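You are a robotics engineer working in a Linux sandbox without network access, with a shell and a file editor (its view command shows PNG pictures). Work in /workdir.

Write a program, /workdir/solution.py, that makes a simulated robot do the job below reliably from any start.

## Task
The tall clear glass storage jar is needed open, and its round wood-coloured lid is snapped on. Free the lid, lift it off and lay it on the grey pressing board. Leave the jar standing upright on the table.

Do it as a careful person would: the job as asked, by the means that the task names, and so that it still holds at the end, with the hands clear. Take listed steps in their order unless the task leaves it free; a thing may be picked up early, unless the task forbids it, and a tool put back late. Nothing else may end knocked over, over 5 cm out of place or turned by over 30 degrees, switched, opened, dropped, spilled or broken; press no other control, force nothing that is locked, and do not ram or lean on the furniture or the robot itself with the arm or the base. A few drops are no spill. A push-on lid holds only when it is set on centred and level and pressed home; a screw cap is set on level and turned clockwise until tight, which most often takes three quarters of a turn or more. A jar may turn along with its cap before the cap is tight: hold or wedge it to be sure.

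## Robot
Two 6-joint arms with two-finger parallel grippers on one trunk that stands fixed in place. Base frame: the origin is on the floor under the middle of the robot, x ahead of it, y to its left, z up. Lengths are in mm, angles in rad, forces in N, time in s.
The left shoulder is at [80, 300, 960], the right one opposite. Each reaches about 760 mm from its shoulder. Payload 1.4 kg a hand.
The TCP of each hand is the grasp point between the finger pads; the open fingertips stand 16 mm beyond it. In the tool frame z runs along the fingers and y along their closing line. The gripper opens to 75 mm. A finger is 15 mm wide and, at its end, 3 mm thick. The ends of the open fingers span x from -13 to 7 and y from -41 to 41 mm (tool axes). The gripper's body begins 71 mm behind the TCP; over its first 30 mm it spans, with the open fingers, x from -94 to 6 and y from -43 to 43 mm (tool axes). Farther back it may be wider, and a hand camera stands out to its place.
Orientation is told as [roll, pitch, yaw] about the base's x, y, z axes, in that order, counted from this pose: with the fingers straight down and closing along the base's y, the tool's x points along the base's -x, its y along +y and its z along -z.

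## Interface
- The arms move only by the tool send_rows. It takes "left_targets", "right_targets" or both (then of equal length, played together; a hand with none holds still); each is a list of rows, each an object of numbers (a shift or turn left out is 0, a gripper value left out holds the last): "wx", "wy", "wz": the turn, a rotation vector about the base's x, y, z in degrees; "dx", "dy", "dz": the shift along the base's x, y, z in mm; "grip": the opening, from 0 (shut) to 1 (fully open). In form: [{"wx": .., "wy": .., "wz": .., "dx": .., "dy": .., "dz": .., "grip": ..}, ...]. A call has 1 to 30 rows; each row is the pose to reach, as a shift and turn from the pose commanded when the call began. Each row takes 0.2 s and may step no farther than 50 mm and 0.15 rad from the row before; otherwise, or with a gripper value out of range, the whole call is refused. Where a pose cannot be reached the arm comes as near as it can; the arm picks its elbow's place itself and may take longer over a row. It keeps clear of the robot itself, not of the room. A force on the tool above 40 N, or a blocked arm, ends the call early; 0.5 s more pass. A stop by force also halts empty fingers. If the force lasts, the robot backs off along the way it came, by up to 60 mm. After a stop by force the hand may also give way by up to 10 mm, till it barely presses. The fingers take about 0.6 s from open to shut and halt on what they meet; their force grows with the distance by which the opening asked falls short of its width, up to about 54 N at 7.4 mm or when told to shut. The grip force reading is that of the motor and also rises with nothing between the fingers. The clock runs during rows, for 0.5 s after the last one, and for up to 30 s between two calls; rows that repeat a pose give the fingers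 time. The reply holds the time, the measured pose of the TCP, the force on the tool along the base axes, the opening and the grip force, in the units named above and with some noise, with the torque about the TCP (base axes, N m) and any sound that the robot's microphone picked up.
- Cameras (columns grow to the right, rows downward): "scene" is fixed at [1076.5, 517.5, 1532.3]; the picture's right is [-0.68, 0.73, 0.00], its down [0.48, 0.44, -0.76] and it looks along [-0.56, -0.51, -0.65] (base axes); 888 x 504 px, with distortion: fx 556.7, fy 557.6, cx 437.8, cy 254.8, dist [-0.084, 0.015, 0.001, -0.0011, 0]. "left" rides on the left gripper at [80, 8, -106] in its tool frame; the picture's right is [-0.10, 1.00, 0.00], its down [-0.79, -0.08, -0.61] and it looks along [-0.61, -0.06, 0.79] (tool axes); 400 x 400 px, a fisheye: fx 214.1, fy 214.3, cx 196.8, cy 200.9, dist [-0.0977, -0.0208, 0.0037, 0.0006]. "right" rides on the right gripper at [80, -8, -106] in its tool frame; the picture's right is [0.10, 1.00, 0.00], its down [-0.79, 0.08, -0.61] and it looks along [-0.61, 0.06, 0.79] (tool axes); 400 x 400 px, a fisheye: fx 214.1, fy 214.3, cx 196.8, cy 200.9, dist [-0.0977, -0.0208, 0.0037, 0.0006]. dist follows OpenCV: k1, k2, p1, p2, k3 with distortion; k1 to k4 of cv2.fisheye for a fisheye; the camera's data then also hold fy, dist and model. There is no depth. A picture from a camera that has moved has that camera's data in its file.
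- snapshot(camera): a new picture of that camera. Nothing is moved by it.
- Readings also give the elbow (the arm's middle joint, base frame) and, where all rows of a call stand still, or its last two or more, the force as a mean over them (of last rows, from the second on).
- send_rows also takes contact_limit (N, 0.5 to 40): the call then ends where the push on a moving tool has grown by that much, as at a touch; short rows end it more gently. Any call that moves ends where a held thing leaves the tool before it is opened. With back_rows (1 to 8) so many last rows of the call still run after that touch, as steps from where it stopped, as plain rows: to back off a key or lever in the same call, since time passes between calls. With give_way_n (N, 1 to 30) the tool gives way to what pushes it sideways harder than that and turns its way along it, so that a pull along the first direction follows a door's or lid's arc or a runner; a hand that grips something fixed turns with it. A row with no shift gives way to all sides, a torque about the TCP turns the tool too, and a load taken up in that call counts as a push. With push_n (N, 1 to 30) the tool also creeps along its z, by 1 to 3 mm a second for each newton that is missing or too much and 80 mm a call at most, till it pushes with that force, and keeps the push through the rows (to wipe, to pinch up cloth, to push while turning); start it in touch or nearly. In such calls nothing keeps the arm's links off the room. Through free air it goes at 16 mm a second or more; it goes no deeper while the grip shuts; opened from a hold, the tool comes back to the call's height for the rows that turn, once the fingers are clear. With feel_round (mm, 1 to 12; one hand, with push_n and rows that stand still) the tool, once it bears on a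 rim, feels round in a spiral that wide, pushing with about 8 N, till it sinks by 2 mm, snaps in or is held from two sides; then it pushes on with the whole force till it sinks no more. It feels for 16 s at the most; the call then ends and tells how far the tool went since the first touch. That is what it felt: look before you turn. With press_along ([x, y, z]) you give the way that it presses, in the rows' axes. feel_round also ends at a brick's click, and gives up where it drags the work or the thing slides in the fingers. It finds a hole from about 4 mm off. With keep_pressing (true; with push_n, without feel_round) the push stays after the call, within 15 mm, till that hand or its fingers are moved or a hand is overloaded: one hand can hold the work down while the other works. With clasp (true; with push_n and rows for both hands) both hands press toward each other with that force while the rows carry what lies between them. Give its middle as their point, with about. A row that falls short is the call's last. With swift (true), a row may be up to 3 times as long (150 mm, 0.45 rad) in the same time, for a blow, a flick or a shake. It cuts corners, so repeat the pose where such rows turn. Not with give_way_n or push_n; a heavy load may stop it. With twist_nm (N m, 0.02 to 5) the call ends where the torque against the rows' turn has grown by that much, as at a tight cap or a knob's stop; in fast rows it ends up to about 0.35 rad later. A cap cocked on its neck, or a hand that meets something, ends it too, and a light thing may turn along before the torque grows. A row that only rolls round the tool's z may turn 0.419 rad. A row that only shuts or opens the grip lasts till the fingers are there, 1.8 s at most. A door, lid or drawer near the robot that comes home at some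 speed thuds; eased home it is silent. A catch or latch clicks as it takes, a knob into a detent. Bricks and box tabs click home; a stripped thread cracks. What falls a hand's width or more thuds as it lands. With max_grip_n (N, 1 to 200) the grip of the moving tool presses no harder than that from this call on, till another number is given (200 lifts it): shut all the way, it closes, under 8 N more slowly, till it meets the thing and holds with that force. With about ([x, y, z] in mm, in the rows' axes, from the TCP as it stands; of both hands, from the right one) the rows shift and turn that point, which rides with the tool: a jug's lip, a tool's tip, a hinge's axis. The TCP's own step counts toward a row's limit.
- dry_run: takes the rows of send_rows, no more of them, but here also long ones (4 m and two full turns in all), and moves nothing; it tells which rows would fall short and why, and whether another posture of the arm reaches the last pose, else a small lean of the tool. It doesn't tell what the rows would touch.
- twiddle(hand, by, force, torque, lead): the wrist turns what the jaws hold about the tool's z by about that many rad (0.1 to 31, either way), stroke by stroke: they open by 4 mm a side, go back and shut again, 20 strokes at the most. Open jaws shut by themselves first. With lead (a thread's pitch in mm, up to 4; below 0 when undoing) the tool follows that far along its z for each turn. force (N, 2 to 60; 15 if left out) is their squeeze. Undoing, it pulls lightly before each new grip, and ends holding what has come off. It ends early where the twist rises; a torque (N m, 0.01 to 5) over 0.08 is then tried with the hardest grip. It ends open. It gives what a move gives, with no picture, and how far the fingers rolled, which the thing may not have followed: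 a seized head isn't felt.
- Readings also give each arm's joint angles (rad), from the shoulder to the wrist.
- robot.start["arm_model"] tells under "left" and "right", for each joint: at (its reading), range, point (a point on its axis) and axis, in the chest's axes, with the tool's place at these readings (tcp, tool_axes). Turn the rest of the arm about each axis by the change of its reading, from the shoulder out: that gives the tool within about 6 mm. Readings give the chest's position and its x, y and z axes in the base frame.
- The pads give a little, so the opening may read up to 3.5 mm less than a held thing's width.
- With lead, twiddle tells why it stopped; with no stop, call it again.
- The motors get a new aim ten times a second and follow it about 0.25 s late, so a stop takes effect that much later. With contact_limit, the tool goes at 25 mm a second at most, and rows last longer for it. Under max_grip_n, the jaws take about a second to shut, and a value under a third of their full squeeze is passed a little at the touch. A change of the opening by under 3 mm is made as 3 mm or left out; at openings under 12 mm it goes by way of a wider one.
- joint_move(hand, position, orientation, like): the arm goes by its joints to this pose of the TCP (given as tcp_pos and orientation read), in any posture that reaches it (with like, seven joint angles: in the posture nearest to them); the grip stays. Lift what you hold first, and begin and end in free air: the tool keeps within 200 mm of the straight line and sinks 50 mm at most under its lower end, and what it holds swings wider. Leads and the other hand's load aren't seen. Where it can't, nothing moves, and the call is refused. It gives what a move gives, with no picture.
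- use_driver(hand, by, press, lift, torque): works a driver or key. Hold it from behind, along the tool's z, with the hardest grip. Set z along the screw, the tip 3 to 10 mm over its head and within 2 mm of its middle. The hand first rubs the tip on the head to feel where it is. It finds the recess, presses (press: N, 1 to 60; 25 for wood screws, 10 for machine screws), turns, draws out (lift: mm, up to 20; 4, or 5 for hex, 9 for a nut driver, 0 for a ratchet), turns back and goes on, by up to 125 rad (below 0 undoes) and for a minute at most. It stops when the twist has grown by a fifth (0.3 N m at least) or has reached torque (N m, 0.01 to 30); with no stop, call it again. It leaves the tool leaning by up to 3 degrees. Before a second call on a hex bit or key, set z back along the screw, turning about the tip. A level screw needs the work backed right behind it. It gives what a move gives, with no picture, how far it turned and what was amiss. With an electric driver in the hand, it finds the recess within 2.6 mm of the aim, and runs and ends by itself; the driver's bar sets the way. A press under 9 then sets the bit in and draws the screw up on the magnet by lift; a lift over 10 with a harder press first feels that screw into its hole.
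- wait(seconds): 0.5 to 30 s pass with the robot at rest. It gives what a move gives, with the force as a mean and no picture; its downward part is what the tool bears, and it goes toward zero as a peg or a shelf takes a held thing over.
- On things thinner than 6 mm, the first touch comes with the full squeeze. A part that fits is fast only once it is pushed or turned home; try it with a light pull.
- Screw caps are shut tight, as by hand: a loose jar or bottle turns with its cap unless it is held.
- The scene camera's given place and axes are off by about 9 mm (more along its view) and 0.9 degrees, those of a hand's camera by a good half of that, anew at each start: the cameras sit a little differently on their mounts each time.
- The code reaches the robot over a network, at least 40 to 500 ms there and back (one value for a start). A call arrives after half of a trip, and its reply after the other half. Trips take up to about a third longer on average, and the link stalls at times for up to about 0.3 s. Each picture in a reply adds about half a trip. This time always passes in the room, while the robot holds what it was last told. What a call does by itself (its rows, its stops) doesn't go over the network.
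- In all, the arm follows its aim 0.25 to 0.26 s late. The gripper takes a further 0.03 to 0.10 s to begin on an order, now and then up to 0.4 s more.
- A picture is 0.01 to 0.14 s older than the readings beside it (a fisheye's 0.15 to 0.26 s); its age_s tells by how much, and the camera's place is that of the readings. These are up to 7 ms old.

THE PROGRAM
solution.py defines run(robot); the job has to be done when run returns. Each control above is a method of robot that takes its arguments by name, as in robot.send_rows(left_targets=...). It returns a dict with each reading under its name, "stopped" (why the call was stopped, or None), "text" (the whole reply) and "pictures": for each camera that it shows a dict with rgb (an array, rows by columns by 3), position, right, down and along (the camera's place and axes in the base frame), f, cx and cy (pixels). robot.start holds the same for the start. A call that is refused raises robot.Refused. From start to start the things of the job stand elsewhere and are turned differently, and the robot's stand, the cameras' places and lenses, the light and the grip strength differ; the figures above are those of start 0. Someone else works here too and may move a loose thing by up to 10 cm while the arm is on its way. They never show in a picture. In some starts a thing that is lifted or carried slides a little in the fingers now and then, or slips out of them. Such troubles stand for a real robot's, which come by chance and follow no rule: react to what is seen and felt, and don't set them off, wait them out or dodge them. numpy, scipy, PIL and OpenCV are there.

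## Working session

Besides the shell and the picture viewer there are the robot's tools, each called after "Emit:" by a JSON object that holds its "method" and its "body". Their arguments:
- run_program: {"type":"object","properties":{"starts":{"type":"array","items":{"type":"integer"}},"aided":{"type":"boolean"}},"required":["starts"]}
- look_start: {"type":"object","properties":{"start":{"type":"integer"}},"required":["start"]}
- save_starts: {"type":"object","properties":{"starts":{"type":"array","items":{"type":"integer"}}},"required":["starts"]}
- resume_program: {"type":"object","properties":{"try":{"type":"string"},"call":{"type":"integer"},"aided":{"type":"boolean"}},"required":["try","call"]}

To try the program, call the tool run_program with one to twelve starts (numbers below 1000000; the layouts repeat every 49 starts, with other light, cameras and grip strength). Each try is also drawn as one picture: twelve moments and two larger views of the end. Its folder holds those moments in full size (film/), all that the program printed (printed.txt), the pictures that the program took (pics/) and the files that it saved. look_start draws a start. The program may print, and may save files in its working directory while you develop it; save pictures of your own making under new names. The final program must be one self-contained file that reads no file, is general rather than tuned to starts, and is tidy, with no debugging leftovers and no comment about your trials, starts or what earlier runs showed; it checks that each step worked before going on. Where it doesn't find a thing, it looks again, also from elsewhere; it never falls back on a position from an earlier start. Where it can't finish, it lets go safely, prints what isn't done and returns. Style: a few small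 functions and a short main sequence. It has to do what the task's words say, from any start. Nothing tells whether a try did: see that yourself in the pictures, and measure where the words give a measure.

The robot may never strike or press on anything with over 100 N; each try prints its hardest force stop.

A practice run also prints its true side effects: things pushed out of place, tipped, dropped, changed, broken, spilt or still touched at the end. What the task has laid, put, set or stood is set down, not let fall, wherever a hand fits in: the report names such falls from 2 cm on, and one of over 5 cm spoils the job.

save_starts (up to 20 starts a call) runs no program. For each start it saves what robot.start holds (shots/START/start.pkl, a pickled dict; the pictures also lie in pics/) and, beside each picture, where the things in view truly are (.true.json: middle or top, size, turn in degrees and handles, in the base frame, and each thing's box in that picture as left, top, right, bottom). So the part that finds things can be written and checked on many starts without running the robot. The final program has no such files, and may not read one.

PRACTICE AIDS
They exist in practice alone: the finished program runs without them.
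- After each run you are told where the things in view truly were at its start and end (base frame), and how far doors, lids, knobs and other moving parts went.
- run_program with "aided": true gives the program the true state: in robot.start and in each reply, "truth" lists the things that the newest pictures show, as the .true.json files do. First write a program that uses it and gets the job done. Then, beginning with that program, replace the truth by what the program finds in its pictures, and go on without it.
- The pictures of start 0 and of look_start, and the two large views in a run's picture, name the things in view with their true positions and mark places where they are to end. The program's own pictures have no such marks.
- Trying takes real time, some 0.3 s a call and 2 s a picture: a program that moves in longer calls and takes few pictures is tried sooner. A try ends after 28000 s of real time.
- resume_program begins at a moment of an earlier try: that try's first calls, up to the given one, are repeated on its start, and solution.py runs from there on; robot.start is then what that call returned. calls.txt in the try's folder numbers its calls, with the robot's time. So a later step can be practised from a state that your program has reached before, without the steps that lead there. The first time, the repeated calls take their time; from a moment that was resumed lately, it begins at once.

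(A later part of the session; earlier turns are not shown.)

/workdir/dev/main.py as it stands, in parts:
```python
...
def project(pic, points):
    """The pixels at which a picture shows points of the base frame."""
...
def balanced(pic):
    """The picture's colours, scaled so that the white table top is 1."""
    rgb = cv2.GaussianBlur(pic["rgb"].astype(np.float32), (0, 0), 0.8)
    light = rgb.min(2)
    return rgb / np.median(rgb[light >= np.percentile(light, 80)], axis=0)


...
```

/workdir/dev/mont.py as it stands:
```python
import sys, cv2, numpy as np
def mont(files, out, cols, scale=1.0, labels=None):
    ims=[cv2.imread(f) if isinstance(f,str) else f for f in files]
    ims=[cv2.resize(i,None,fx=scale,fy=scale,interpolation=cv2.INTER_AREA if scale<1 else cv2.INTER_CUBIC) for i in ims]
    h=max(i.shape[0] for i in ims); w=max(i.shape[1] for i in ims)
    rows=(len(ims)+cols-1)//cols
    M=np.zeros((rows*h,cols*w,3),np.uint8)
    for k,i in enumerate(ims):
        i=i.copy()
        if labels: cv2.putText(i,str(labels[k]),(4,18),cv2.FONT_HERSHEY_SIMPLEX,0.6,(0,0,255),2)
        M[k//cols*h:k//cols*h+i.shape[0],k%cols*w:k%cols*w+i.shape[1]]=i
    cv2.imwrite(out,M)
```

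Emit:
{"method": "run_program", "body": {"starts": [143,144,145,146,147,148,149,150,151,152], "aided": true}}

```text
start 143: the program ran to its end; ended at 122 s after 94 calls; force stops 0; side effects: jar/cap on the floor; picture: runs/030_start143/film.png
truly, at the start (base frame, mm): glass storage jar middle [430.0, -100.0, 832.0], turned -109.0 degrees; pressing board top [751.0, 130.0, 761.0], turned -99.0 degrees; lid middle [430.0, -100.0, 917.0], turned -109.0 degrees
truly, at the end (base frame, mm): glass storage jar middle [431.0, -99.0, 832.0], turned -109.0 degrees; pressing board top [751.0, 130.0, 761.0], turned -99.0 degrees
truly, parts that move: accessory drawer slides from 0 (shut) to 56 (open) mm: 0 at the start, 0 to 0 on the way, 0 at the end
stale 1 [-57. -61.]; stale 2 [  6. -90.]; The lid has not been laid on the board: the lid lies beside the board.

start 144: the program ran to its end; ended at 115 s after 80 calls; force stops 0; side effects: none; picture: runs/030_start144/film.png
truly, at the start (base frame, mm): glass storage jar middle [547.0, -122.0, 832.0], turned 111.0 degrees; pressing board top [760.0, 160.0, 761.0], turned -90.0 degrees; lid middle [547.0, -122.0, 917.0], turned 111.0 degrees
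truly, at the end (base frame, mm): glass storage jar middle [547.0, -122.0, 832.0], turned 111.0 degrees; pressing board top [760.0, 160.0, 761.0], turned -90.0 degrees
truly, parts that move: accessory drawer slides from 0 (shut) to 56 (open) mm: 0 at the start, 0 to 0 on the way, 0 at the end; presser foot lever turns from 0 (shut) to 46 (open) degrees: -0 at the start, -0 to -0 on the way, -0 at the end; presser foot slides from 0 (shut) to 9 (open) mm: 1 at the start, 1 to 1 on the way, 1 at the end; iron heat dial turns from 0 (shut) to 270 (open) degrees: 0 at the start, 0 to 0 on the way, 0 at the end; spray bottle trigger turns from 0 (shut) to 20 (open) degrees: -0 at the start, -0 to -0 on the way, -0 at the end
stale 1 [-64.  36.]; stale 2 [ 26. -83.]; The jar is open and its lid lies on the board.

start 145: the program ran to its end; ended at 91 s after 74 calls; force stops 0; side effects: none; picture: runs/030_start145/film.png
truly, at the start (base frame, mm): glass storage jar middle [401.0, -41.0, 832.0], turned -153.0 degrees; pressing board top [770.0, 218.0, 761.0], turned 87.0 degrees; lid middle [401.0, -41.0, 917.0], turned -153.0 degrees
truly, at the end (base frame, mm): glass storage jar middle [402.0, -41.0, 832.0], turned -153.0 degrees; pressing board top [770.0, 218.0, 761.0], turned 87.0 degrees
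truly, parts that move: accessory drawer slides from 0 (shut) to 56 (open) mm: 0 at the start, 0 to 0 on the way, 0 at the end; iron heat dial turns from 0 (shut) to 270 (open) degrees: 0 at the start, 0 to 0 on the way, 0 at the end
stale 1 [ 28. -66.]; stale 2 [71. 59.]; The jar is open and its lid lies on the board.

start 146: the program ran to its end; ended at 9 s after 8 calls; force stops 0; side effects: none; picture: runs/030_start146/film.png
truly, at the start (base frame, mm): glass storage jar middle [450.0, 69.0, 832.0], turned -176.0 degrees; pressing board top [781.0, 189.0, 761.0], turned -177.0 degrees; lid middle [450.0, 69.0, 917.0], turned -176.0 degrees; accessory drawer middle [736.0, -417.0, 778.0], slid to 0.0 (shut 0.0, open 56.0); lower basket panel middle [814.0, -307.0, 821.0], its own corners [[696.0, -210.0, 789.0], [702.0, -414.0, 832.0], [935.0, -406.0, 837.0], [903.0, -264.0, 770.0]], 89% lying open; upper basket panel middle [814.0, -306.0, 822.0], its own corners [[696.0, -209.0, 789.0], [702.0, -413.0, 833.0], [935.0, -404.0, 839.0], [907.0, -258.0, 762.0]], 89% lying open; reverse button middle [812.0, -437.0, 968.0], slid to -0.0 (shut 0.0, open 2.0); start and stop button middle [817.0, -440.0, 936.0], slid to -0.0 (shut 0.0, open 2.0); needle up and down button middle [809.0, -437.0, 989.0], slid to -0.0 (shut 0.0, open 2.0)
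truly, at the end (base frame, mm): glass storage jar middle [450.0, 69.0, 832.0], turned -176.0 degrees; pressing board top [781.0, 189.0, 761.0], turned -177.0 degrees; lid middle [450.0, 69.0, 917.0], turned -176.0 degrees
truly, parts that move: accessory drawer slides from 0 (shut) to 56 (open) mm: 0 at the start, 0 to 0 on the way, 0 at the end; reverse button slides from 0 (shut) to 2 (open) mm: -0 at the start, -0 to -0 on the way, -0 at the end; start and stop button slides from 0 (shut) to 2 (open) mm: -0 at the start, -0 to -0 on the way, -0 at the end; needle up and down button slides from 0 (shut) to 2 (open) mm: -0 at the start, -0 to -0 on the way, -0 at the end
stale 1 [-68.  65.]; The lid has not been laid on the board: the lid lies beside the board.

start 147: the program ran to its end; ended at 118 s after 75 calls; force stops 0; side effects: none; picture: runs/030_start147/film.png
truly, at the start (base frame, mm): glass storage jar middle [469.0, -134.0, 832.0], turned 67.0 degrees; pressing board top [803.0, 134.0, 761.0], turned 82.0 degrees; lid middle [469.0, -134.0, 917.0], turned 67.0 degrees
truly, at the end (base frame, mm): glass storage jar middle [470.0, -134.0, 832.0], turned 67.0 degrees; pressing board top [803.0, 134.0, 761.0], turned 83.0 degrees
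truly, parts that move: accessory drawer slides from 0 (shut) to 56 (open) mm: 0 at the start, 0 to 0 on the way, 0 at the end; presser foot slides from 0 (shut) to 9 (open) mm: 1 at the start, 1 to 1 on the way, 1 at the end; presser foot lever turns from 0 (shut) to 46 (open) degrees: -0 at the start, -0 to -0 on the way, -0 at the end; iron heat dial turns from 0 (shut) to 270 (open) degrees: 0 at the start, 0 to 0 on the way, 0 at the end; spray bottle trigger turns from 0 (shut) to 20 (open) degrees: -0 at the start, -0 to -0 on the way, -0 at the end
stale 1 [86.  1.]; stale 2 [67. 23.]; The jar is open and its lid lies on the board.

start 148: the program ran to its end; ended at 102 s after 75 calls; force stops 0; side effects: none; picture: runs/030_start148/film.png
truly, at the start (base frame, mm): glass storage jar middle [421.0, -18.0, 832.0], turned -84.0 degrees; pressing board top [777.0, 113.0, 761.0], turned -89.0 degrees; lid middle [421.0, -18.0, 917.0], turned -84.0 degrees
truly, at the end (base frame, mm): glass storage jar middle [422.0, -18.0, 832.0], turned -85.0 degrees; pressing board top [777.0, 113.0, 761.0], turned -88.0 degrees
truly, parts that move: iron heat dial turns from 0 (shut) to 270 (open) degrees: 0 at the start, 0 to 0 on the way, 0 at the end; spray bottle trigger turns from 0 (shut) to 20 (open) degrees: -0 at the start, -0 to -0 on the way, -0 at the end
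stale 1 [ 67. -69.]; stale 2 [ 48. -64.]; The jar is open and its lid lies on the board.

start 149: the program ran to its end; ended at 93 s after 75 calls; force stops 0; side effects: none; picture: runs/030_start149/film.png
truly, at the start (base frame, mm): glass storage jar middle [469.0, 110.0, 832.0], turned -10.0 degrees; pressing board top [754.0, 145.0, 761.0], turned -86.0 degrees; lid middle [469.0, 110.0, 917.0], turned -10.0 degrees; accessory drawer middle [686.0, -417.0, 778.0], slid to 0.0 (shut 0.0, open 56.0); lower basket panel middle [764.0, -307.0, 821.0], its own corners [[646.0, -210.0, 789.0], [652.0, -414.0, 832.0], [885.0, -406.0, 837.0], [853.0, -264.0, 770.0]], 89% lying open; upper basket panel middle [764.0, -306.0, 822.0], its own corners [[646.0, -209.0, 789.0], [652.0, -413.0, 833.0], [885.0, -404.0, 839.0], [857.0, -258.0, 762.0]], 89% lying open; reverse button middle [762.0, -437.0, 968.0], slid to -0.0 (shut 0.0, open 2.0); start and stop button middle [767.0, -440.0, 936.0], slid to -0.0 (shut 0.0, open 2.0); needle up and down button middle [759.0, -437.0, 989.0], slid to -0.0 (shut 0.0, open 2.0); bobbin cover catch middle [772.0, -437.0, 833.0], slid to -0.0 (shut 0.0, open 4.0); presser foot middle [805.0, -399.0, 852.0], slid to 1.0 (shut 0.0, open 9.0); speed slider middle [753.0, -494.0, 1004.0], slid to 0.0 (shut 0.0, open 42.0)
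truly, at the end (base frame, mm): glass storage jar middle [469.0, 110.0, 832.0], turned -9.0 degrees; pressing board top [754.0, 145.0, 761.0], turned -86.0 degrees
truly, parts that move: accessory drawer slides from 0 (shut) to 56 (open) mm: 0 at the start, 0 to 0 on the way, 0 at the end; reverse button slides from 0 (shut) to 2 (open) mm: -0 at the start, -0 to -0 on the way, -0 at the end; start and stop button slides from 0 (shut) to 2 (open) mm: -0 at the start, -0 to -0 on the way, -0 at the end; needle up and down button slides from 0 (shut) to 2 (open) mm: -0 at the start, -0 to -0 on the way, -0 at the end; bobbin cover catch slides from 0 (shut) to 4 (open) mm: -0 at the start, -0 to -0 on the way, -0 at the end; presser foot slides from 0 (shut) to 9 (open) mm: 1 at the start, 1 to 1 on the way, 1 at the end; speed slider slides from 0 (shut) to 42 (open) mm: 0 at the start, 0 to 0 on the way, 0 at the end; iron heat dial turns from 0 (shut) to 270 (open) degrees: 0 at the start, 0 to 0 on the way, 0 at the end
stale 1 [-55. -77.]; stale 2 [88. 24.]; The jar is open and its lid lies on the board.

start 150: the program ran to its end; ended at 94 s after 74 calls; force stops 0; side effects: none; picture: runs/030_start150/film.png
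truly, at the start (base frame, mm): glass storage jar middle [517.0, 28.0, 832.0], turned -18.0 degrees; pressing board top [792.0, 94.0, 761.0], turned -84.0 degrees; lid middle [517.0, 28.0, 917.0], turned -18.0 degrees
truly, at the end (base frame, mm): glass storage jar middle [520.0, 27.0, 832.0], turned -18.0 degrees; pressing board top [792.0, 94.0, 761.0], turned -84.0 degrees
truly, parts that move: iron heat dial turns from 0 (shut) to 270 (open) degrees: 0 at the start, 0 to 0 on the way, 0 at the end; spray bottle trigger turns from 0 (shut) to 20 (open) degrees: -0 at the start, -0 to -0 on the way, -0 at the end
stale 1 [-11. -85.]; stale 2 [-82. -40.]; The jar is open and its lid lies on the board.

start 151: the program ran to its end; ended at 88 s after 75 calls; force stops 0; side effects: none; picture: runs/030_start151/film.png
truly, at the start (base frame, mm): glass storage jar middle [392.0, 7.0, 832.0], turned 94.0 degrees; pressing board top [760.0, 160.0, 761.0], turned -90.0 degrees; lid middle [392.0, 7.0, 917.0], turned 94.0 degrees
truly, at the end (base frame, mm): glass storage jar middle [393.0, 8.0, 832.0], turned 95.0 degrees; pressing board top [760.0, 160.0, 761.0], turned -90.0 degrees
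truly, parts that move: iron heat dial turns from 0 (shut) to 270 (open) degrees: 0 at the start, 0 to 0 on the way, 0 at the end; spray bottle trigger turns from 0 (shut) to 20 (open) degrees: -0 at the start, -0 to -0 on the way, -0 at the end
stale 1 [-44.  73.]; stale 2 [-32. -76.]; The jar is open and its lid lies on the board.

start 152: the program ran to its end; ended at 115 s after 78 calls; force stops 0; side effects: none; picture: runs/030_start152/film.png
truly, at the start (base frame, mm): glass storage jar middle [575.0, 111.0, 832.0], turned 61.0 degrees; pressing board top [810.0, 160.0, 761.0], turned -90.0 degrees; lid middle [575.0, 111.0, 917.0], turned 61.0 degrees; accessory drawer middle [736.0, -417.0, 778.0], slid to 0.0 (shut 0.0, open 56.0); upper basket panel middle [814.0, -306.0, 822.0], its own corners [[696.0, -209.0, 789.0], [702.0, -413.0, 833.0], [935.0, -404.0, 839.0], [907.0, -258.0, 762.0]], 89% lying open; reverse button middle [812.0, -437.0, 968.0], slid to -0.0 (shut 0.0, open 2.0); start and stop button middle [817.0, -440.0, 936.0], slid to -0.0 (shut 0.0, open 2.0); needle up and down button middle [809.0, -437.0, 989.0], slid to -0.0 (shut 0.0, open 2.0)
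truly, at the end (base frame, mm): glass storage jar middle [564.0, 104.0, 832.0], turned 72.0 degrees; pressing board top [809.0, 160.0, 761.0], turned -90.0 degrees
truly, parts that move: accessory drawer slides from 0 (shut) to 56 (open) mm: 0 at the start, 0 to 0 on the way, 0 at the end; reverse button slides from 0 (shut) to 2 (open) mm: -0 at the start, -0 to -0 on the way, -0 at the end; start and stop button slides from 0 (shut) to 2 (open) mm: -0 at the start, -0 to -0 on the way, -0 at the end; needle up and down button slides from 0 (shut) to 2 (open) mm: -0 at the start, -0 to -0 on the way, -0 at the end; iron heat dial turns from 0 (shut) to 270 (open) degrees: 0 at the start, 0 to 0 on the way, 0 at the end; spray bottle trigger turns from 0 (shut) to 20 (open) degrees: -0 at the start, -0 to -0 on the way, -0 at the end
stale 1 [34. 80.]; stale 2 [ 29. -65.]; The jar is open and its lid lies on the board.
```

```bash
cd /workdir && cat runs/030_start146/trace.txt | cut -c1-250; echo; cat runs/030_start143/trace.txt | cut -c1-230 | sed 's/open_jar>//' | awk 'NR>5' | grep -v touch_down
```

```text
1 park t2 | l d[0 0 4.8] p[299.8 147.2 1026.8] F[-2 1 -3] T[-2 -3 0] w75 | r d[0 0 145.6] p[394.8 -300.9 1007.9] F[-5 0 -3] T[-2 -2 -1] w75
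2 park>go t4 | l d[-8.8 152.8 19.5] p[291.9 298.4 1047.1] F[3 0 3] T[5 1 4] w75 | r d[-103.8 0.9 38.4] p[293 -299.3 1048.3] F[2 1 3] T[0 8 8] w75
3 calibrate SNAP left gla[450 69 832] t0 lid[450 69 917] t0
4 calibrate SNAP right gla[450 69 832] t0 lid[450 69 917] t0
5 open_jar>search SNAP scene gla[450 69 832] t0 lid[450 69 917] t0
6 open_jar>search SNAP scene gla[450 69 832] t0 lid[450 69 917] t0
        lid None
        lid (array([554.9, -87.7, 766.6]), array([ 28.5, -23.6]))
7 park t7 | l d[0 0 0] p[291.9 298.4 1047 ] F[2 -1 2] T[-1 4 5] w75 | r d[0 0 0] p[293 -299.2 1048.2] F[0 -1 2] T[-1 3 2] w75
8 park>go t8 | l d[-0.9 1.6 -0.7] p[291.6 300.5 1047.5] F[2 -2 2] T[3 1 4] w75 | r d[-2 -0.8 -1.9] p[291 -300.2 1046.6] F[1 1 1] T[1 0 -1] w75

6 search SNAP scene gla[430 -100 832] t0 lid[430 -100 917] t0
        lid (array([490.8, -75.3, 973.1]), array([-0.,  0.]))
7 free_lid>line_up>go t9 | l d[53.6 -368 -29.9] p[346.5 -64.9 1020 ] F[-2 3 -2] T[0 5 4] w75 | r d[53.9 53.5 -28.5] p[343.7 -245.6 1019 ] F[1 1 0] T[-11 5 -6] w75
8 free_lid>line_up SNAP left gla[430 -100 832] t0 lid[430 -100 917] t0
        lid (array([ 438.3, -107.2,  930.5]), array([-0.7, -3.4]))
9 free_lid>line_up SNAP right gla[430 -100 832] t0 lid[430 -100 917] t0
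        lid (array([430.1, -96.2, 914.9]), array([2.2, 1.6]))
10 free_lid>line_up>go t12 | l d[54 47.7 3.6] p[398.6 -21.7 1026.5] F[-1 0 1] T[5 5 9] w75 | r d[57 56.4 -8.3] p[397.8 -189.2 1012.8] F[-2 0 -1] T[5 4 6] w75
11 free_lid>line_up SNAP left gla[430 -100 832] t0 lid[430 -100 917] t0
        lid (array([434. , -98. , 923.1]), array([ 0.9, -1.3]))
12 free_lid>line_up SNAP right gla[430 -100 832] t0 lid[430 -100 917] t0
        lid (array([ 432.1, -101. ,  912.1]), array([-1.7, -0.4]))
13 free_lid>line_up>go t15 | l d[9.2 -12.6 -89 ] p[410 -34.1 940.6] F[2 0 2] T[0 8 1] w75 | r d[9.8 25.8 -84.3] p[410.9 -163.8 932.1] F[0 -2 1] T[9 4 3] w75
14 free_lid>line_up>go t16 | l d[-2.2 -0.2 -3.1] p[408.2 -33.9 937.5] F[1 1 2] T[1 4 -3] w75 | r d[-3.3 0.4 -3.6] p[409.2 -163.6 927.8] F[-1 -1 2] T[1 6 0] w75
15 free_lid>line_up SNAP left gla[430 -100 832] t0 lid[430 -100 917] t0
        lid (array([ 429.9, -104.8,  922.5]), array([-0.,  0.]))
16 free_lid>line_up SNAP right gla[430 -100 832] t0 lid[430 -100 917] t0
        lid (array([433.2, -99.6, 914.9]), array([0., 0.]))
17 free_lid>clasp>go t19 | l d[5.4 -12.2 -4 ] p[410.2 -43.7 927.9] F[-3 3 1] T[5 1 -2] w75 | r d[7.8 5.3 -2 ] p[412 -159.8 922.1] F[-4 0 -1] T[1 4 -1] w75
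18 free_lid>clasp>go t21 | l d[3.4 -5.4 5.6] p[413.7 -48.4 932.9] F[-2 2 0] T[4 -4 1] w75 | r d[5 4.5 3.7] p[417.8 -154.6 926.1] F[-4 0 1] T[2 0 5] w75
19 free_lid>clasp>go t22 | l d[-0.1 -3.7 0.6] p[415.2 -52.8 935.3] F[-3 3 -1] T[-4 -2 -3] w75 | r d[-0.8 2.3 -0.3] p[417.9 -152.1 926.3] F[1 -2 0] T[4 3 6] w75
20 free_lid>clasp>go t23 | l d[-1.6 -2.3 -1.8] p[413.1 -55.3 934.5] F[-3 3 0] T[-1 -3 -5] w75 | r d[-0.9 2.8 -0.5] p[417.8 -149.2 926.2] F[1 -2 1] T[1 9 5] w75
21 free_lid>clasp>go t24 | l d[0.5 -2.8 -1 ] p[413.7 -58.2 933 ] F[-2 3 -1] T[-3 -9 -5] w75 | r d[-0.8 2.9 -0.4] p[416.8 -145.5 925.7] F[1 0 0] T[3 9 5] w75
22 free_lid>clasp>go t26 | l d[-0.1 -2.9 0.5] p[413.8 -59.4 932.6] F[-3 4 0] T[1 -9 -8] w75 | r d[0.2 2.2 0.1] p[416.7 -144.4 925 ] F[2 -2 1] T[5 9 8] w75
23 free_lid>clasp>go t27 | l d[-0.2 -4.7 0.9] p[414.4 -60.3 932.7] F[-2 4 2] T[1 4 -4] w75 | r d[0.3 4.1 0.8] p[417.4 -144 924.8] F[-1 -3 0] T[6 4 5] w75
24 free_lid>clasp>go t28 | l d[-0.8 -6.8 0.8] p[416.3 -60.6 932.5] F[-3 7 1] T[-4 0 -10] w75 | r d[-0.4 6.7 1 ] p[419.4 -142.6 924.4] F[2 -6 2] T[11 7 12] w75
25 free_lid>clasp t30 | l d[-7.5 -20.4 11.1] p[416.5 -62.8 933 ] F[-2 10 3] T[7 5 10] w75 | r d[-7.2 17.2 5.1] p[419.8 -141.9 924.7] F[1 -10 2] T[7 12 6] w75
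26 free_lid>pull t32 | l d[-0 -0 9.4] p[416.5 -62.4 933.6] F[-4 11 -2] T[-9 -9 -7] w75 | r d[-0 -0 5.6] p[419.7 -141.4 924.9] F[0 -8 -1] T[7 -1 9] w75
27 free_lid>pull t33 | l d[0.1 -0.5 9.4] p[415 -61.5 935.3] F[-2 9 -1] T[-3 -14 -1] w75 | r d[0.1 -0.5 5.6] p[417.8 -141 926.5] F[0 -8 -2] T[9 -13 1] w75 !! heard: pop
28 free_lid><genexpr>>carry t35 | l d[2 -1.2 5.9] p[415.4 -61.7 939.6] F[-3 11 -2] T[-6 -7 -3] w75 | r d[2 -1.2 6.2] p[418.2 -141.4 930.4] F[0 -6 -3] T[1 -11 4] w75
29 free_lid><genexpr>>carry t36 | l d[1.7 -1 6.7] p[416.6 -63 945.1] F[-2 10 -1] T[-5 -2 -4] w75 | r d[1.7 -1 7.4] p[419.3 -142.3 936.4] F[0 -6 -2] T[0 -3 1] w75
30 free_lid><genexpr>>carry t37 | l d[0.6 0.1 6.2] p[418.4 -63.9 951.1] F[-3 9 -2] T[1 -2 -4] w75 | r d[0.6 0.1 6.4] p[420.9 -143.3 942.6] F[-1 -7 -3] T[2 -3 7] w75
31 free_lid><genexpr>>carry t38 | l d[-1.2 1.1 0.2] p[418.6 -64 951.4] F[0 8 -1] T[1 0 -9] w75 | r d[-1.2 1.1 0.2] p[421 -143.4 942.9] F[0 -7 -2] T[3 -1 13] w75
32 free_lid><genexpr>>carry t40 | l d[-36.7 21.9 -1.1] p[383.6 -41.5 953.6] F[3 6 1] T[2 7 -9] w75 | r d[-36.7 21.9 -1.1] p[386 -121.7 944.8] F[0 -8 -2] T[7 -12 8] w75
33 free_lid><genexpr>>carry t41 | l d[1.7 -2.1 -10.3] p[382.9 -42.4 948.9] F[1 8 2] T[8 14 -7] w75 | r d[1.7 -2.1 -9.9] p[385.3 -122.4 940.3] F[0 -7 2] T[-7 10 0] w75
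34 free_lid><genexpr>>carry t42 | l d[2.3 -1.3 -5.6] p[384.2 -43 943.6] F[1 8 2] T[11 12 -4] w75 | r d[2.3 -1.3 -5.4] p[386.9 -123.1 934.8] F[0 -7 2] T[-16 10 -1] w75
35 free_lid><genexpr>>carry t44 | l d[0.9 -0.7 -0.3] p[384.3 -43.2 943.5] F[-2 9 2] T[10 5 -2] w75 | r d[0.9 -0.7 0.1] p[387 -123.2 934.7] F[-1 -6 2] T[-8 14 -6] w75
36 free_lid>unclasp t46 | l d[7.5 33.3 -22.7] p[385.6 -41 942.2] F[-2 2 1] T[2 1 1] w75 | r d[6.9 -23.2 -12.8] p[388.4 -125.2 933.3] F[-3 -2 0] T[6 -3 6] w75
37 free_lid>unclasp t48 | l d[-3 30 5] p[383.4 -20.1 946.3] F[2 -3 -1] T[-3 -2 4] w75 | r d[-3 -30 5] p[386.3 -151.1 935 ] F[1 1 -2] T[-2 -6 -13] w75
38 free_lid SNAP left gla[430 -98 832] t0 lid[402 -81 927] t0
        lid (array([405.8, -85.4, 932.1]), array([-0.,  0.]))
39 free_lid SNAP right gla[430 -98 832] t0 lid[402 -81 927] t0
        lid (array([411.5, -74.8, 922.6]), array([ 0., -0.]))
40 park t51 | l d[0 0 83.7] p[380.6 -16.4 1025.6] F[-1 1 -3] T[-1 -7 2] w75 | r d[0 0 95] p[386.3 -154.4 1026.3] F[0 1 -2] T[-2 -6 -4] w75
41 park>go t54 | l d[-89.6 316.4 20.7] p[291.7 298.4 1049.7] F[-3 -1 -4] T[0 -9 3] w75 | r d[-95.3 -145.6 20 ] p[291.1 -296.2 1053.8] F[-2 0 -3] T[-1 -7 5] w75
42 search SNAP scene gla[430 -98 832] t0 lid[402 -81 927] t0
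        lid (array([466.6, -57.9, 981.6]), array([-0., -0.]))
43 free_lid>line_up>go t58 | l d[79.5 -380.3 -29 ] p[370.9 -74.8 1023.6] F[-3 2 -2] T[4 4 6] w75 | r d[80.1 36.6 -33.1] p[370.9 -261 1019.8] F[-2 3 -2] T[-5 1 0] w75
44 free_lid>line_up SNAP left gla[430 -98 832] t0 lid[402 -81 927] t0
        lid (array([405.1, -85.6, 934. ]), array([-0.1,  0.7]))
45 free_lid>line_up SNAP right gla[430 -98 832] t0 lid[402 -81 927] t0
        lid (array([403.8, -81. , 926.6]), array([ 0.5, -0.4]))
46 free_lid>line_up>go t61 | l d[3 78.2 9.8] p[376.9 -3.9 1032.2] F[3 -1 2] T[0 -3 2] w75 | r d[-0.2 90.3 3.8] p[374 -171.8 1023.6] F[4 -2 1] T[5 1 6] w75
47 free_lid>line_up SNAP left gla[430 -98 832] t0 lid[402 -81 927] t0
        lid (array([405.7, -80. , 933.8]), array([ 0.5, -0.6]))
48 free_lid>line_up SNAP right gla[430 -98 832] t0 lid[402 -81 927] t0
        lid (array([403.3, -81.4, 922.5]), array([-0.6,  0.9]))
49 free_lid>line_up>go t64 | l d[4.1 -11.6 -84.1] p[378.4 -11.5 952.3] F[2 0 1] T[2 3 -7] w75 | r d[7.1 26.1 -85.7] p[378.3 -145.2 941.2] F[-2 -1 1] T[2 5 5] w75
50 free_lid>line_up>go t65 | l d[2.6 -4 -4.2] p[379.8 -13.6 945.8] F[-1 2 0] T[7 0 -4] w75 | r d[2.8 -0.5 -3.3] p[378.7 -145.8 934.4] F[-4 -1 -2] T[2 -1 1] w75
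51 free_lid>line_up>go t67 | l d[1.2 -1.9 2.3] p[380.9 -14.6 945.9] F[-2 3 -1] T[2 -2 -2] w75 | r d[2.4 0.1 3.5] p[383.4 -145.9 939 ] F[-2 0 1] T[0 1 -5] w75
52 free_lid>line_up SNAP left gla[430 -98 832] t0 lid[402 -81 927] t0
        lid (array([403.2, -86.1, 932.2]), array([-0.,  0.]))
53 free_lid>line_up SNAP right gla[430 -98 832] t0 lid[402 -81 927] t0
        lid (array([405.8, -82.6, 923.9]), array([ 0., -0.]))
54 free_lid>clasp>go t69 | l d[6 -12.8 -2.8] p[386.7 -27.1 942.2] F[-2 3 0] T[8 -1 -2] w75 | r d[6.2 4.6 -4.1] p[387.6 -142.4 935 ] F[-1 0 0] T[4 2 2] w75
55 free_lid>clasp>go t71 | l d[0.2 -3.3 0.9] p[386.5 -30.7 943.5] F[-2 3 -1] T[1 3 -5] w75 | r d[2 4.1 -0.1] p[388 -138 934.3] F[-4 -1 -2] T[2 3 5] w75
56 free_lid>clasp>go t72 | l d[0.4 -2.7 -0.4] p[387.9 -34.1 943.6] F[-2 3 0] T[1 5 -7] w75 | r d[1.6 2.7 0.6] p[393.2 -135.2 936.8] F[2 -1 1] T[0 4 5] w75
57 free_lid>clasp>go t73 | l d[-1 -2.3 -0.5] p[386.9 -36.9 943.7] F[-3 3 0] T[3 -3 -3] w75 | r d[-3.6 2.9 -1.9] p[391 -132.7 936 ] F[-1 -1 1] T[2 -6 0] w75
58 free_lid>clasp>go t75 | l d[0 -2.5 -0.6] p[386.6 -38.8 943.8] F[-1 2 1] T[4 -1 -6] w75 | r d[-1.4 3.4 -1.1] p[389.6 -128 936.1] F[2 -1 1] T[2 4 3] w75
59 free_lid>clasp>go t76 | l d[0.3 -3.6 -0.7] p[386.8 -41.2 941 ] F[-3 4 1] T[4 5 -7] w75 | r d[-0 1.7 -1.2] p[389.7 -127 933.7] F[0 -1 0] T[6 0 8] w75
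60 free_lid>clasp>go t77 | l d[0.1 -4.2 2.1] p[387.3 -42.3 941.3] F[-3 5 0] T[-10 -5 -4] w75 | r d[-0.1 3.7 1.2] p[389.8 -127 933.3] F[-1 -1 0] T[5 7 1] w75
61 free_lid>clasp>go t79 | l d[-0.4 -6.1 1.8] p[388.9 -43.1 940.7] F[-4 7 0] T[-10 -3 -6] w75 | r d[-0.2 6.7 1.6] p[391.7 -125.8 932.5] F[-1 -6 2] T[8 1 8] w75
62 free_lid>clasp t81 | l d[-6.2 -19.7 11.4] p[389.6 -44.5 941.9] F[-2 11 2] T[-1 7 1] w75 | r d[-6.3 16.1 5.9] p[391.8 -124.5 932.8] F[-6 -9 2] T[4 -13 -4] w75
63 free_lid><genexpr>>carry t82 | l d[0 -0.4 8 ] p[387.8 -44.2 942.8] F[-2 12 -1] T[-5 -10 -1] w75 | r d[0 0.4 8 ] p[389.9 -124.2 933.6] F[-3 -9 -2] T[8 -14 -3] w75
64 free_lid><genexpr>>carry t83 | l d[2.1 -0.5 12.2] p[388.7 -44.5 950 ] F[-3 10 -2] T[-5 -9 5] w75 | r d[2.1 -0.2 12.3] p[390 -124.8 941.2] F[-1 -8 -4] T[9 -5 -2] w75
65 free_lid><genexpr>>carry t84 | l d[1.7 -0.4 10.1] p[390.2 -44.8 957.1] F[-4 11 -1] T[-7 -2 -1] w75 | r d[1.7 0.6 9.8] p[391.6 -125.1 948.8] F[1 -7 -4] T[1 -2 0] w75
66 free_lid><genexpr>>carry t86 | l d[0.3 0.4 3.1] p[390.4 -45 959.2] F[-1 9 -2] T[-6 -4 1] w75 | r d[0.3 0.4 2.3] p[391.6 -125.3 950.7] F[-1 -8 -3] T[4 3 -1] w75
67 free_lid><genexpr>>carry t87 | l d[-35.7 20.3 0 ] p[358.1 -24.3 963.1] F[3 6 1] T[1 1 -3] w75 | r d[-35.7 20.6 -0.6] p[359.3 -105.4 954.2] F[3 -9 0] T[1 2 9] w75
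68 free_lid><genexpr>>carry t88 | l d[0 -1.8 -10.9] p[355.5 -24.9 955.8] F[1 8 2] T[3 8 -10] w75 | r d[0 -1.8 -11.1] p[356.9 -105.6 946.3] F[0 -9 2] T[-3 1 4] w75
69 free_lid><genexpr>>carry t90 | l d[2.5 -1.4 -3.6] p[356.5 -25.5 951.5] F[0 8 2] T[17 4 2] w75 | r d[2.5 -1.4 -3.3] p[357.8 -106.5 942 ] F[1 -7 2] T[-14 10 -8] w75
70 free_lid><genexpr>>carry t91 | l d[1.6 -1.4 0.7] p[356.5 -25.5 950 ] F[-2 10 0] T[12 3 1] w75 | r d[1.6 0.1 1.1] p[357.5 -106.3 940.4] F[-1 -7 0] T[-5 6 -5] w75
71 free_lid>unclasp t94 | l d[3.1 32.3 -27.1] p[356.4 -23.8 947.6] F[-3 3 -1] T[-4 -4 0] w75 | r d[3.6 -24.4 -19.1] p[357.8 -108.3 938.3] F[-1 0 1] T[4 3 2] w75
72 free_lid>unclasp t96 | l d[-3 30 5] p[355.6 -1.5 955.2] F[2 -3 0] T[-5 -1 9] w75 | r d[-3 -30 5] p[357 -134.1 942.2] F[2 0 0] T[0 -3 -4] w75 !! heard: thud, thud
73 free_lid SNAP left gla[431 -99 832] t0
        lid None
74 free_lid SNAP right gla[431 -99 832] t0
        lid None
75 park t98 | l d[0 0 74.8] p[352.5 2.8 1023.1] F[0 -1 -2] T[0 -8 2] w75 | r d[0 0 87.8] p[356.1 -134.9 1027.3] F[-1 1 -1] T[1 -7 -5] w75
76 park>go t102 | l d[-61.5 297.2 23.2] p[292.7 294.4 1050.2] F[0 0 -2] T[0 -3 -1] w75 | r d[-65.1 -165.1 19 ] p[289.9 -299.6 1050.2] F[-2 0 -4] T[1 -4 2] w75
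77 search SNAP scene gla[431 -99 832] t0
        lid None
        lid None
78 search SNAP left gla[431 -99 832] t0
        lid None
        lid (array([214.3, 212.5, 913.9]), array([-2.9, 68.4]))
79 search SNAP scene gla[431 -99 832] t0
80 take_lid>line_up>go t106 | l d[-187.2 -79.7 -37.1] p[187.5 251.5 1032.4] F[2 0 2] T[-1 4 -4] w75
81 take_lid>line_up SNAP left gla[431 -99 832] t0
        lid (array([213.6, 116. , 770.2]), array([ 8.6, 73.2]))
82 take_lid>line_up>go t108 | l d[137.5 -159.7 58 ] p[248.3 183.6 1058 ] F[-2 2 -2] T[0 -5 4] w75
83 take_lid>line_up SNAP left gla[431 -99 832] t0
        lid (array([417.4,  74.5, 969.2]), array([ -6.2, -18.2]))
84 take_lid>line_up>go t111 | l d[22.7 -86.2 -57 ] p[272 100 1001.7] F[-1 5 -1] T[2 -4 1] w75
85 take_lid>line_up SNAP left gla[431 -99 832] t0
        lid (array([358. ,  14.4, 924.2]), array([10.7, 36.6]))
86 take_lid>line_up>go t113 | l d[4.4 -66.6 96 ] p[272.3 84.7 1017.5] F[-3 7 -4] T[-1 -11 3] w75
87 take_lid>line_up SNAP left gla[431 -99 832] t0
        lid None
88 park t115 | l d[0 0 12.5] p[273.5 84.8 1018.6] F[-3 3 -1] T[-4 -5 2] w75 | r d[0 0 0] p[290.3 -299.8 1050.7] F[-2 0 -2] T[3 -6 1] w75
89 park>go t118 | l d[17.5 215.2 27.7] p[285.1 209.8 1033.3] F[-3 -1 -2] T[6 -7 4] w75 | r d[0.7 -0.2 -4.4] p[290 -300.2 1048.2] F[-3 0 -2] T[3 -3 2] w75
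90 search SNAP scene gla[431 -99 832] t0
        lid None
        lid None
91 search SNAP left gla[431 -99 832] t0
        lid None
        lid None
92 search SNAP right gla[431 -99 832] t0
        lid None
        lid (array([ 228.9, -344. ,  867.8]), array([-7.4, 45.7]))
93 park t121 | l d[0 0 0] p[285.2 209.8 1033.3] F[-1 0 -1] T[6 0 1] w75 | r d[0 0 0] p[290.1 -300.2 1048.3] F[-2 -1 -2] T[0 -6 3] w75
94 park>go t122 | l d[5.8 90.2 13 ] p[285.3 210.7 1033.4] F[-1 -1 1] T[6 -4 -4] w75 | r d[0.9 0.2 -2 ] p[290.1 -300.2 1048.3] F[-1 0 -2] T[6 -4 4] w75
```

View /workdir/runs/030_start143/film.png

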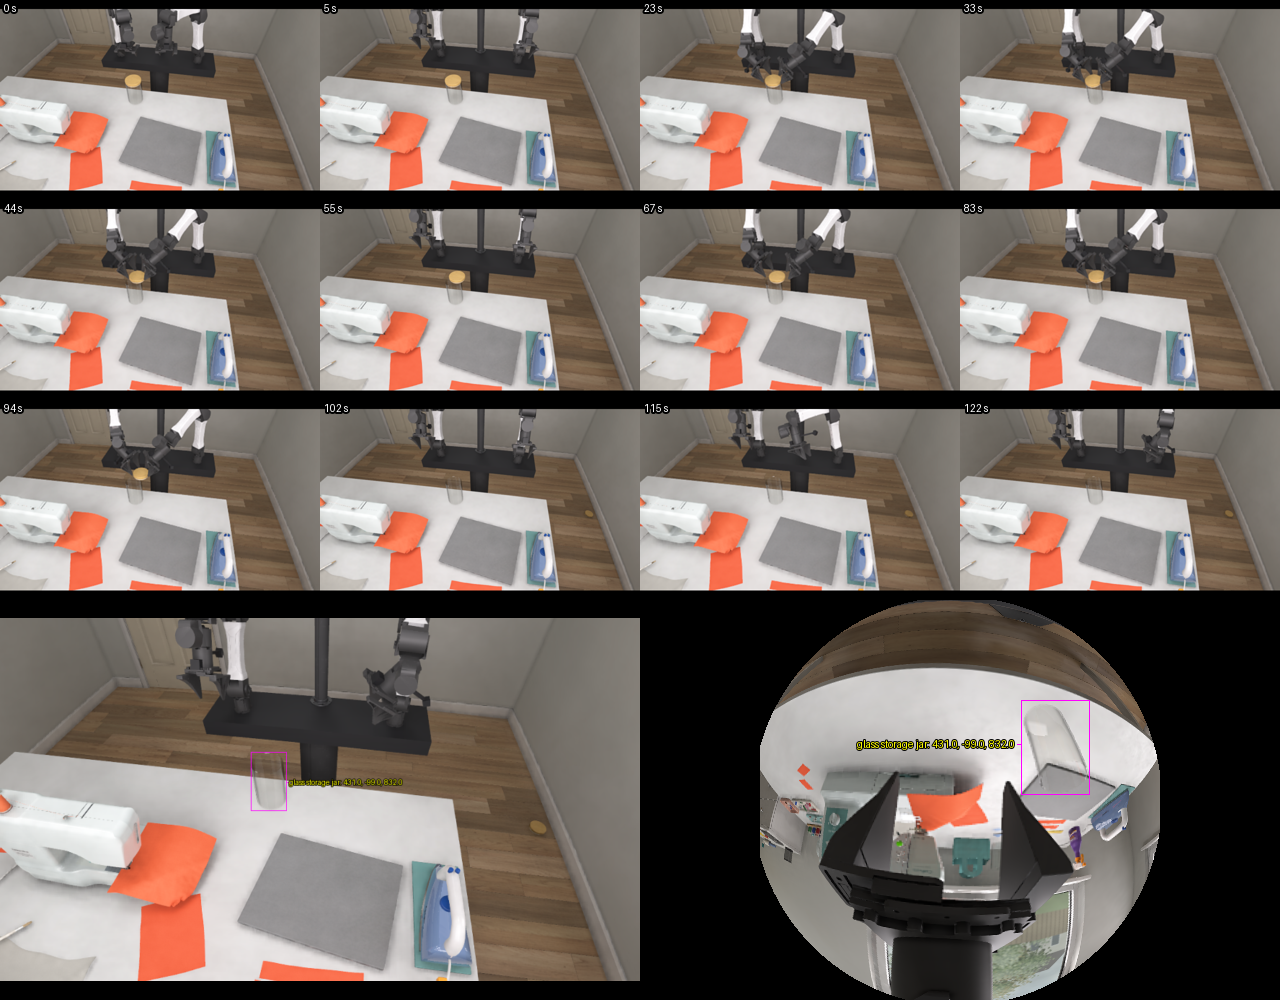

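```bash
cd /workdir && ls runs/030_start146/pics && python3 - <<'E'
import sys,pickle,numpy as np,cv2
sys.path.insert(0,'dev')
import main as M
from mont import mont
log=pickle.load(open('runs/030_start146/log.pkl','rb'))
pic=log[6]['pictures']['scene']
r,g,b=M.balanced(pic).transpose(2,0,1)
wood=np.minimum(g-b-0.6*(r-g),3*(r-g)+0.5*(g-b))>np.minimum(0.097*(r+0.1),0.08)
im=pic['rgb'][...,::-1].copy()
mont([im,np.dstack([wood.astype(np.uint8)*255]*3)],'/tmp/a.png',1,1.0)
print(pic['position'],M.project(pic,np.array([450,69,922.])))
E
```

```text
000_left.json
000_left.png
000_right.json
000_right.png
000_scene.json
000_scene.png
003_left.json
003_left.png
004_right.json
004_right.png
005_scene.json
005_scene.png
006_scene.json
006_scene.png
[ 160.7  645.9 1396. ] [[444.61482597 251.07049006]]
```

View /tmp/a.png

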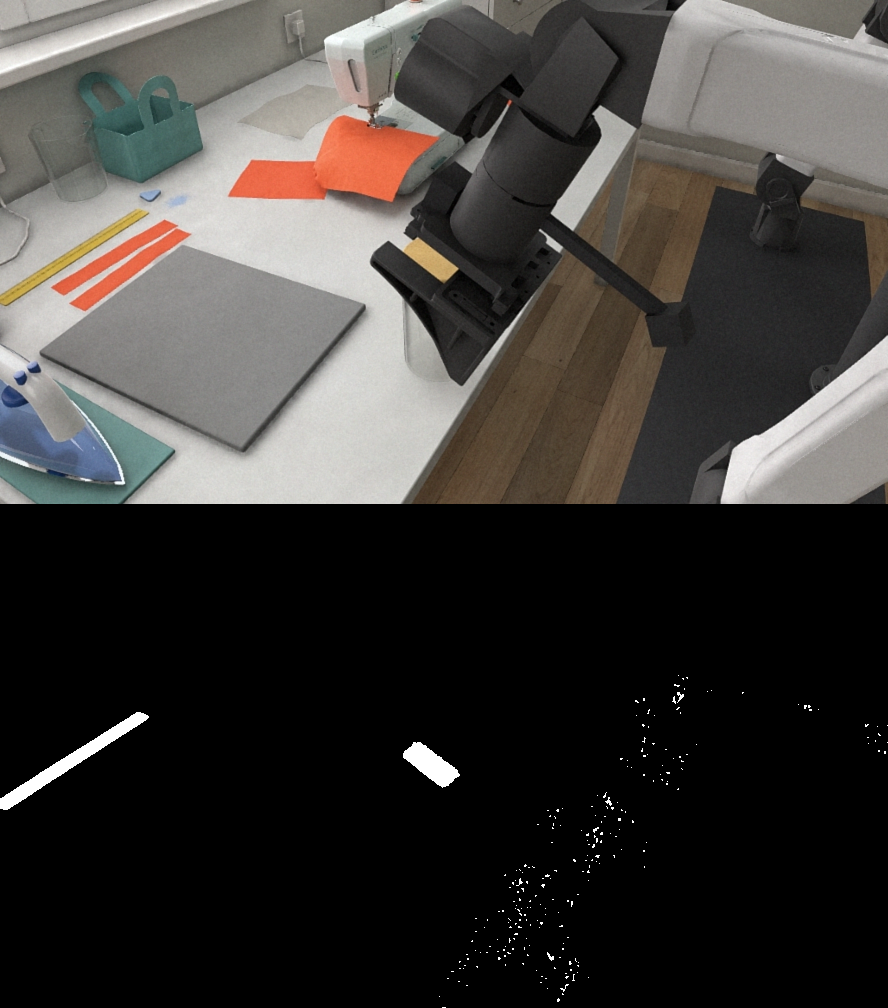

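```bash
cd /workdir && cat runs/030_start152/trace.txt | cut -c1-230 | sed 's/open_jar>//' | awk 'NR>20' | grep -v touch_down | sed -n 1,50p
```

```text
15 free_lid>line_up SNAP right gla[575 111 832] t0 lid[575 111 917] t0
        lid (array([574.6, 107.3, 925.5]), array([ 0.4, -0.2]))
16 free_lid>line_up>go t18 | l d[22.8 -29.3 -80.9] p[547.6 174.4 953.9] F[-2 0 1] T[-1 0 -3] w75 | r d[10.5 20.9 -81.5] p[552.8 37.7 954.3] F[8 2 3] T[-3 6 10] w75
17 free_lid>line_up>go t19 | l d[-0 0.3 -10.9] p[546.6 174.3 940.6] F[-1 1 1] T[-1 3 -5] w75 | r d[-2.4 3.6 -15.7] p[549.1 41 936.9] F[-5 -3 0] T[3 -4 3] w75
18 free_lid>line_up>go t20 | l d[1 0.4 2.4] p[546.3 174.6 939.2] F[-6 0 -2] T[-2 -7 -3] w75 | r d[1.3 0.3 1.7] p[550.1 41.3 936.5] F[-6 -4 -1] T[3 -5 3] w75
19 free_lid>line_up SNAP left gla[575 111 832] t0 lid[575 111 917] t0
        lid (array([571.6, 109.3, 930.4]), array([ 0., -0.]))
20 free_lid>line_up SNAP right gla[575 111 832] t0 lid[575 111 917] t0
        lid (array([572.4, 109. , 924.1]), array([ 0., -0.]))
21 free_lid>clasp>go t23 | l d[9.1 -6.6 2.1] p[557 169.6 943 ] F[-4 0 0] T[3 0 -1] w75 | r d[6 9 -1.5] p[557.5 49.4 936.6] F[-7 -3 0] T[2 -8 5] w75
22 free_lid>clasp>go t25 | l d[-1.6 -4.6 -1.7] p[556.2 164.2 942.7] F[-7 -1 -1] T[2 -7 -2] w75 | r d[-1.4 3.9 -1.6] p[555.1 53.4 936.1] F[-4 -2 0] T[2 -3 5] w75
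23 free_lid>clasp>go t26 | l d[-0.8 -2.2 -1.4] p[555.5 161.6 942.5] F[0 1 1] T[-2 0 -6] w75 | r d[1 2.9 -1.1] p[555.2 56.6 932.6] F[-6 -3 0] T[4 1 4] w75
24 free_lid>clasp>go t27 | l d[-0.1 -2.6 -1.2] p[554.8 159 941.5] F[2 1 2] T[-4 3 -6] w75 | r d[0.9 2.7 2.4] p[556.8 60.5 937.2] F[-7 -4 -2] T[7 -6 1] w75
25 free_lid>clasp>go t28 | l d[0.6 -3 -0.2] p[555 156.3 941.2] F[-2 2 2] T[-1 3 -7] w75 | r d[-0.7 1.8 -2.2] p[556.1 61.7 935.7] F[-8 -5 0] T[5 0 8] w75
26 free_lid>clasp>go t30 | l d[0.4 -3.3 0.1] p[555 152.9 937.8] F[-2 0 1] T[-6 4 -1] w75 | r d[0 3.6 -0.7] p[556 64.3 930.7] F[-7 -4 -1] T[-2 -5 3] w75
27 free_lid>clasp>go t31 | l d[0.4 -2.9 3.5] p[555.7 152.1 937.7] F[0 1 0] T[-3 2 -7] w75 | r d[0.1 4 4.3] p[555.8 67.2 934.7] F[-6 -3 -1] T[1 -9 5] w75
28 free_lid>clasp>go t33 | l d[-0.3 -5.1 3.6] p[555.5 151.6 937.4] F[-1 1 -1] T[-6 0 -6] w75 | r d[0.3 4.1 0.3] p[555.8 67.7 934.6] F[-6 -4 0] T[2 -6 9] w75
29 free_lid>clasp>go t34 | l d[-0.1 -7.6 3.9] p[556.3 150.9 937.4] F[-2 3 -1] T[-10 7 -3] w75 | r d[0.3 6.6 0.4] p[556.6 69.2 934.8] F[-7 -6 0] T[10 -3 9] w75
30 free_lid>clasp t37 | l d[-13.1 -31.7 3.3] p[556.7 147.4 937.4] F[-3 10 0] T[-6 -2 -1] w75 | r d[-16.1 32 8.2] p[556.5 72.1 935.6] F[-2 -11 3] T[-1 4 2] w75
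31 free_lid>pull t39 | l d[-0 -0 7.8] p[557 148 941.2] F[-2 10 -2] T[-12 -3 -4] w75 | r d[-0 -0 10.6] p[557 72.4 939.4] F[-7 -13 -2] T[8 1 14] w75 !! heard: pop
32 free_lid><genexpr>>carry t40 | l d[-0.4 -0.5 4.2] p[556.8 147.5 942.7] F[-3 8 -4] T[-10 -6 -1] w75 | r d[-0.4 -0.5 4.2] p[556.6 72.1 940.8] F[-8 -12 -1] T[10 -6 5] w75
33 free_lid><genexpr>>carry t41 | l d[-0.1 -0 7.7] p[556.9 147.3 948.2] F[0 9 -2] T[-3 -8 -1] w75 | r d[-0.1 -0 7.8] p[556.8 71.9 946.7] F[0 -8 2] T[0 6 -2] w75
34 free_lid><genexpr>>carry t42 | l d[-0.1 0.1 7.3] p[557.1 147.4 954.2] F[-2 9 -3] T[-7 -2 2] w75 | r d[-0.1 0.3 7 ] p[557.1 71.9 952.8] F[-8 -12 -2] T[-1 -7 2] w75
35 free_lid><genexpr>>carry t44 | l d[-0.3 0.1 1.3] p[557.3 147.3 954.9] F[-1 9 -3] T[-6 -3 -4] w75 | r d[-0.3 0.1 0.9] p[556.9 71.7 953.7] F[-8 -13 -2] T[4 -2 -1] w75
36 free_lid><genexpr>>carry t45 | l d[-40.4 -8.6 -0.4] p[517.9 139.2 951.2] F[6 10 -1] T[0 -5 -6] w75 | r d[-40.4 -8.6 -1 ] p[517.9 64.6 948.9] F[7 -5 2] T[0 8 11] w75
37 free_lid><genexpr>>carry t46 | l d[2.9 -0.2 -3.6] p[518.1 139.3 950.8] F[2 10 -1] T[2 6 -10] w75 | r d[2.9 -0.2 -3.1] p[518.2 64.6 948.4] F[2 -7 1] T[1 7 8] w75
38 free_lid><genexpr>>carry t48 | l d[2.6 -0.3 -3.1] p[518.2 139.5 950.5] F[-1 10 -1] T[5 7 -7] w75 | r d[2.6 -0.3 -2.6] p[518.6 64.5 948.2] F[-3 -10 0] T[0 11 10] w75
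39 free_lid><genexpr>>carry t49 | l d[2.3 -0.3 -2.9] p[519.4 139.3 948.9] F[-4 10 -2] T[6 6 -8] w75 | r d[2.3 -0.3 -2.4] p[519.8 64 946.8] F[-5 -12 0] T[-3 8 8] w75
40 free_lid>unclasp t52 | l d[9.7 43.6 -24.9] p[520.4 142.9 946.5] F[-3 1 1] T[2 -5 1] w75 | r d[13.1 -38.3 -19.9] p[521.3 60.5 945 ] F[-7 -5 -3] T[5 -9 4] w75
41 free_lid>unclasp t54 | l d[-3 30 5] p[515.1 167.5 943.5] F[1 0 -1] T[7 -3 6] w75 | r d[-3 -30 5] p[518 36.8 941 ] F[4 2 -1] T[-3 0 -12] w75
42 free_lid SNAP left gla[577 112 832] t0 lid[541 104 927] t0
        lid (array([539.8, 101.2, 940.1]), array([-0., -0.]))
43 free_lid SNAP right gla[577 112 832] t0 lid[541 104 927] t0
        lid (array([540.8, 100.2, 934.2]), array([-0., -0.]))
44 park t57 | l d[0 0 86.5] p[516 168.3 1027.2] F[-1 -1 -2] T[1 -6 5] w75 | r d[0 0 89] p[518.2 37 1035.4] F[-3 -1 -2] T[2 -6 -4] w75
45 park>go t60 | l d[-225 131.7 19.1] p[293.3 298.4 1053.7] F[2 -1 2] T[-1 1 -8] w75 | r d[-227.2 -337 10.9] p[293 -300.3 1049.2] F[3 1 2] T[3 -5 0] w75
46 search SNAP scene gla[577 112 832] t0 lid[541 104 927] t0
        lid (array([551.9,  82.9, 940.7]), array([-0.,  0.]))
47 search SNAP scene gla[577 112 832] t0 lid[541 104 927] t0
48 take_lid>line_up>go t66 | l d[161.3 -267.4 -40.6] p[451.4 36.5 1016.4] F[-1 3 1] T[-2 0 3] w75
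49 take_lid>line_up SNAP left gla[577 112 832] t0 lid[541 104 927] t0
        lid (array([530.1,  93.9, 938.9]), array([-0.3,  3.3]))
50 take_lid>line_up>go t68 | l d[-25.3 48.3 18.9] p[429.4 79.8 1031.2] F[4 -5 0] T[-6 -3 -1] w75
51 take_lid>line_up SNAP left gla[577 112 832] t0 lid[541 104 927] t0
        lid (array([532.6,  95.1, 941.9]), array([-0. ,  0.4]))
52 take_lid>line_up>go t70 | l d[14.4 6.4 -90.4] p[441.1 83.8 944.4] F[0 0 2] T[1 1 -5] w75
53 take_lid>line_up>go t72 | l d[2.7 2.4 -3.6] p[442.9 88.8 940.2] F[-2 1 1] T[-1 -3 -1] w75
54 take_lid>line_up>go t73 | l d[0.9 -2.6 0.6] p[443 87.8 938.5] F[-3 2 2] T[3 1 3] w75
55 take_lid>line_up SNAP left gla[577 112 832] t0 lid[541 104 927] t0
        lid (array([530.6, 100.3, 943.8]), array([ 0., -0.]))
```

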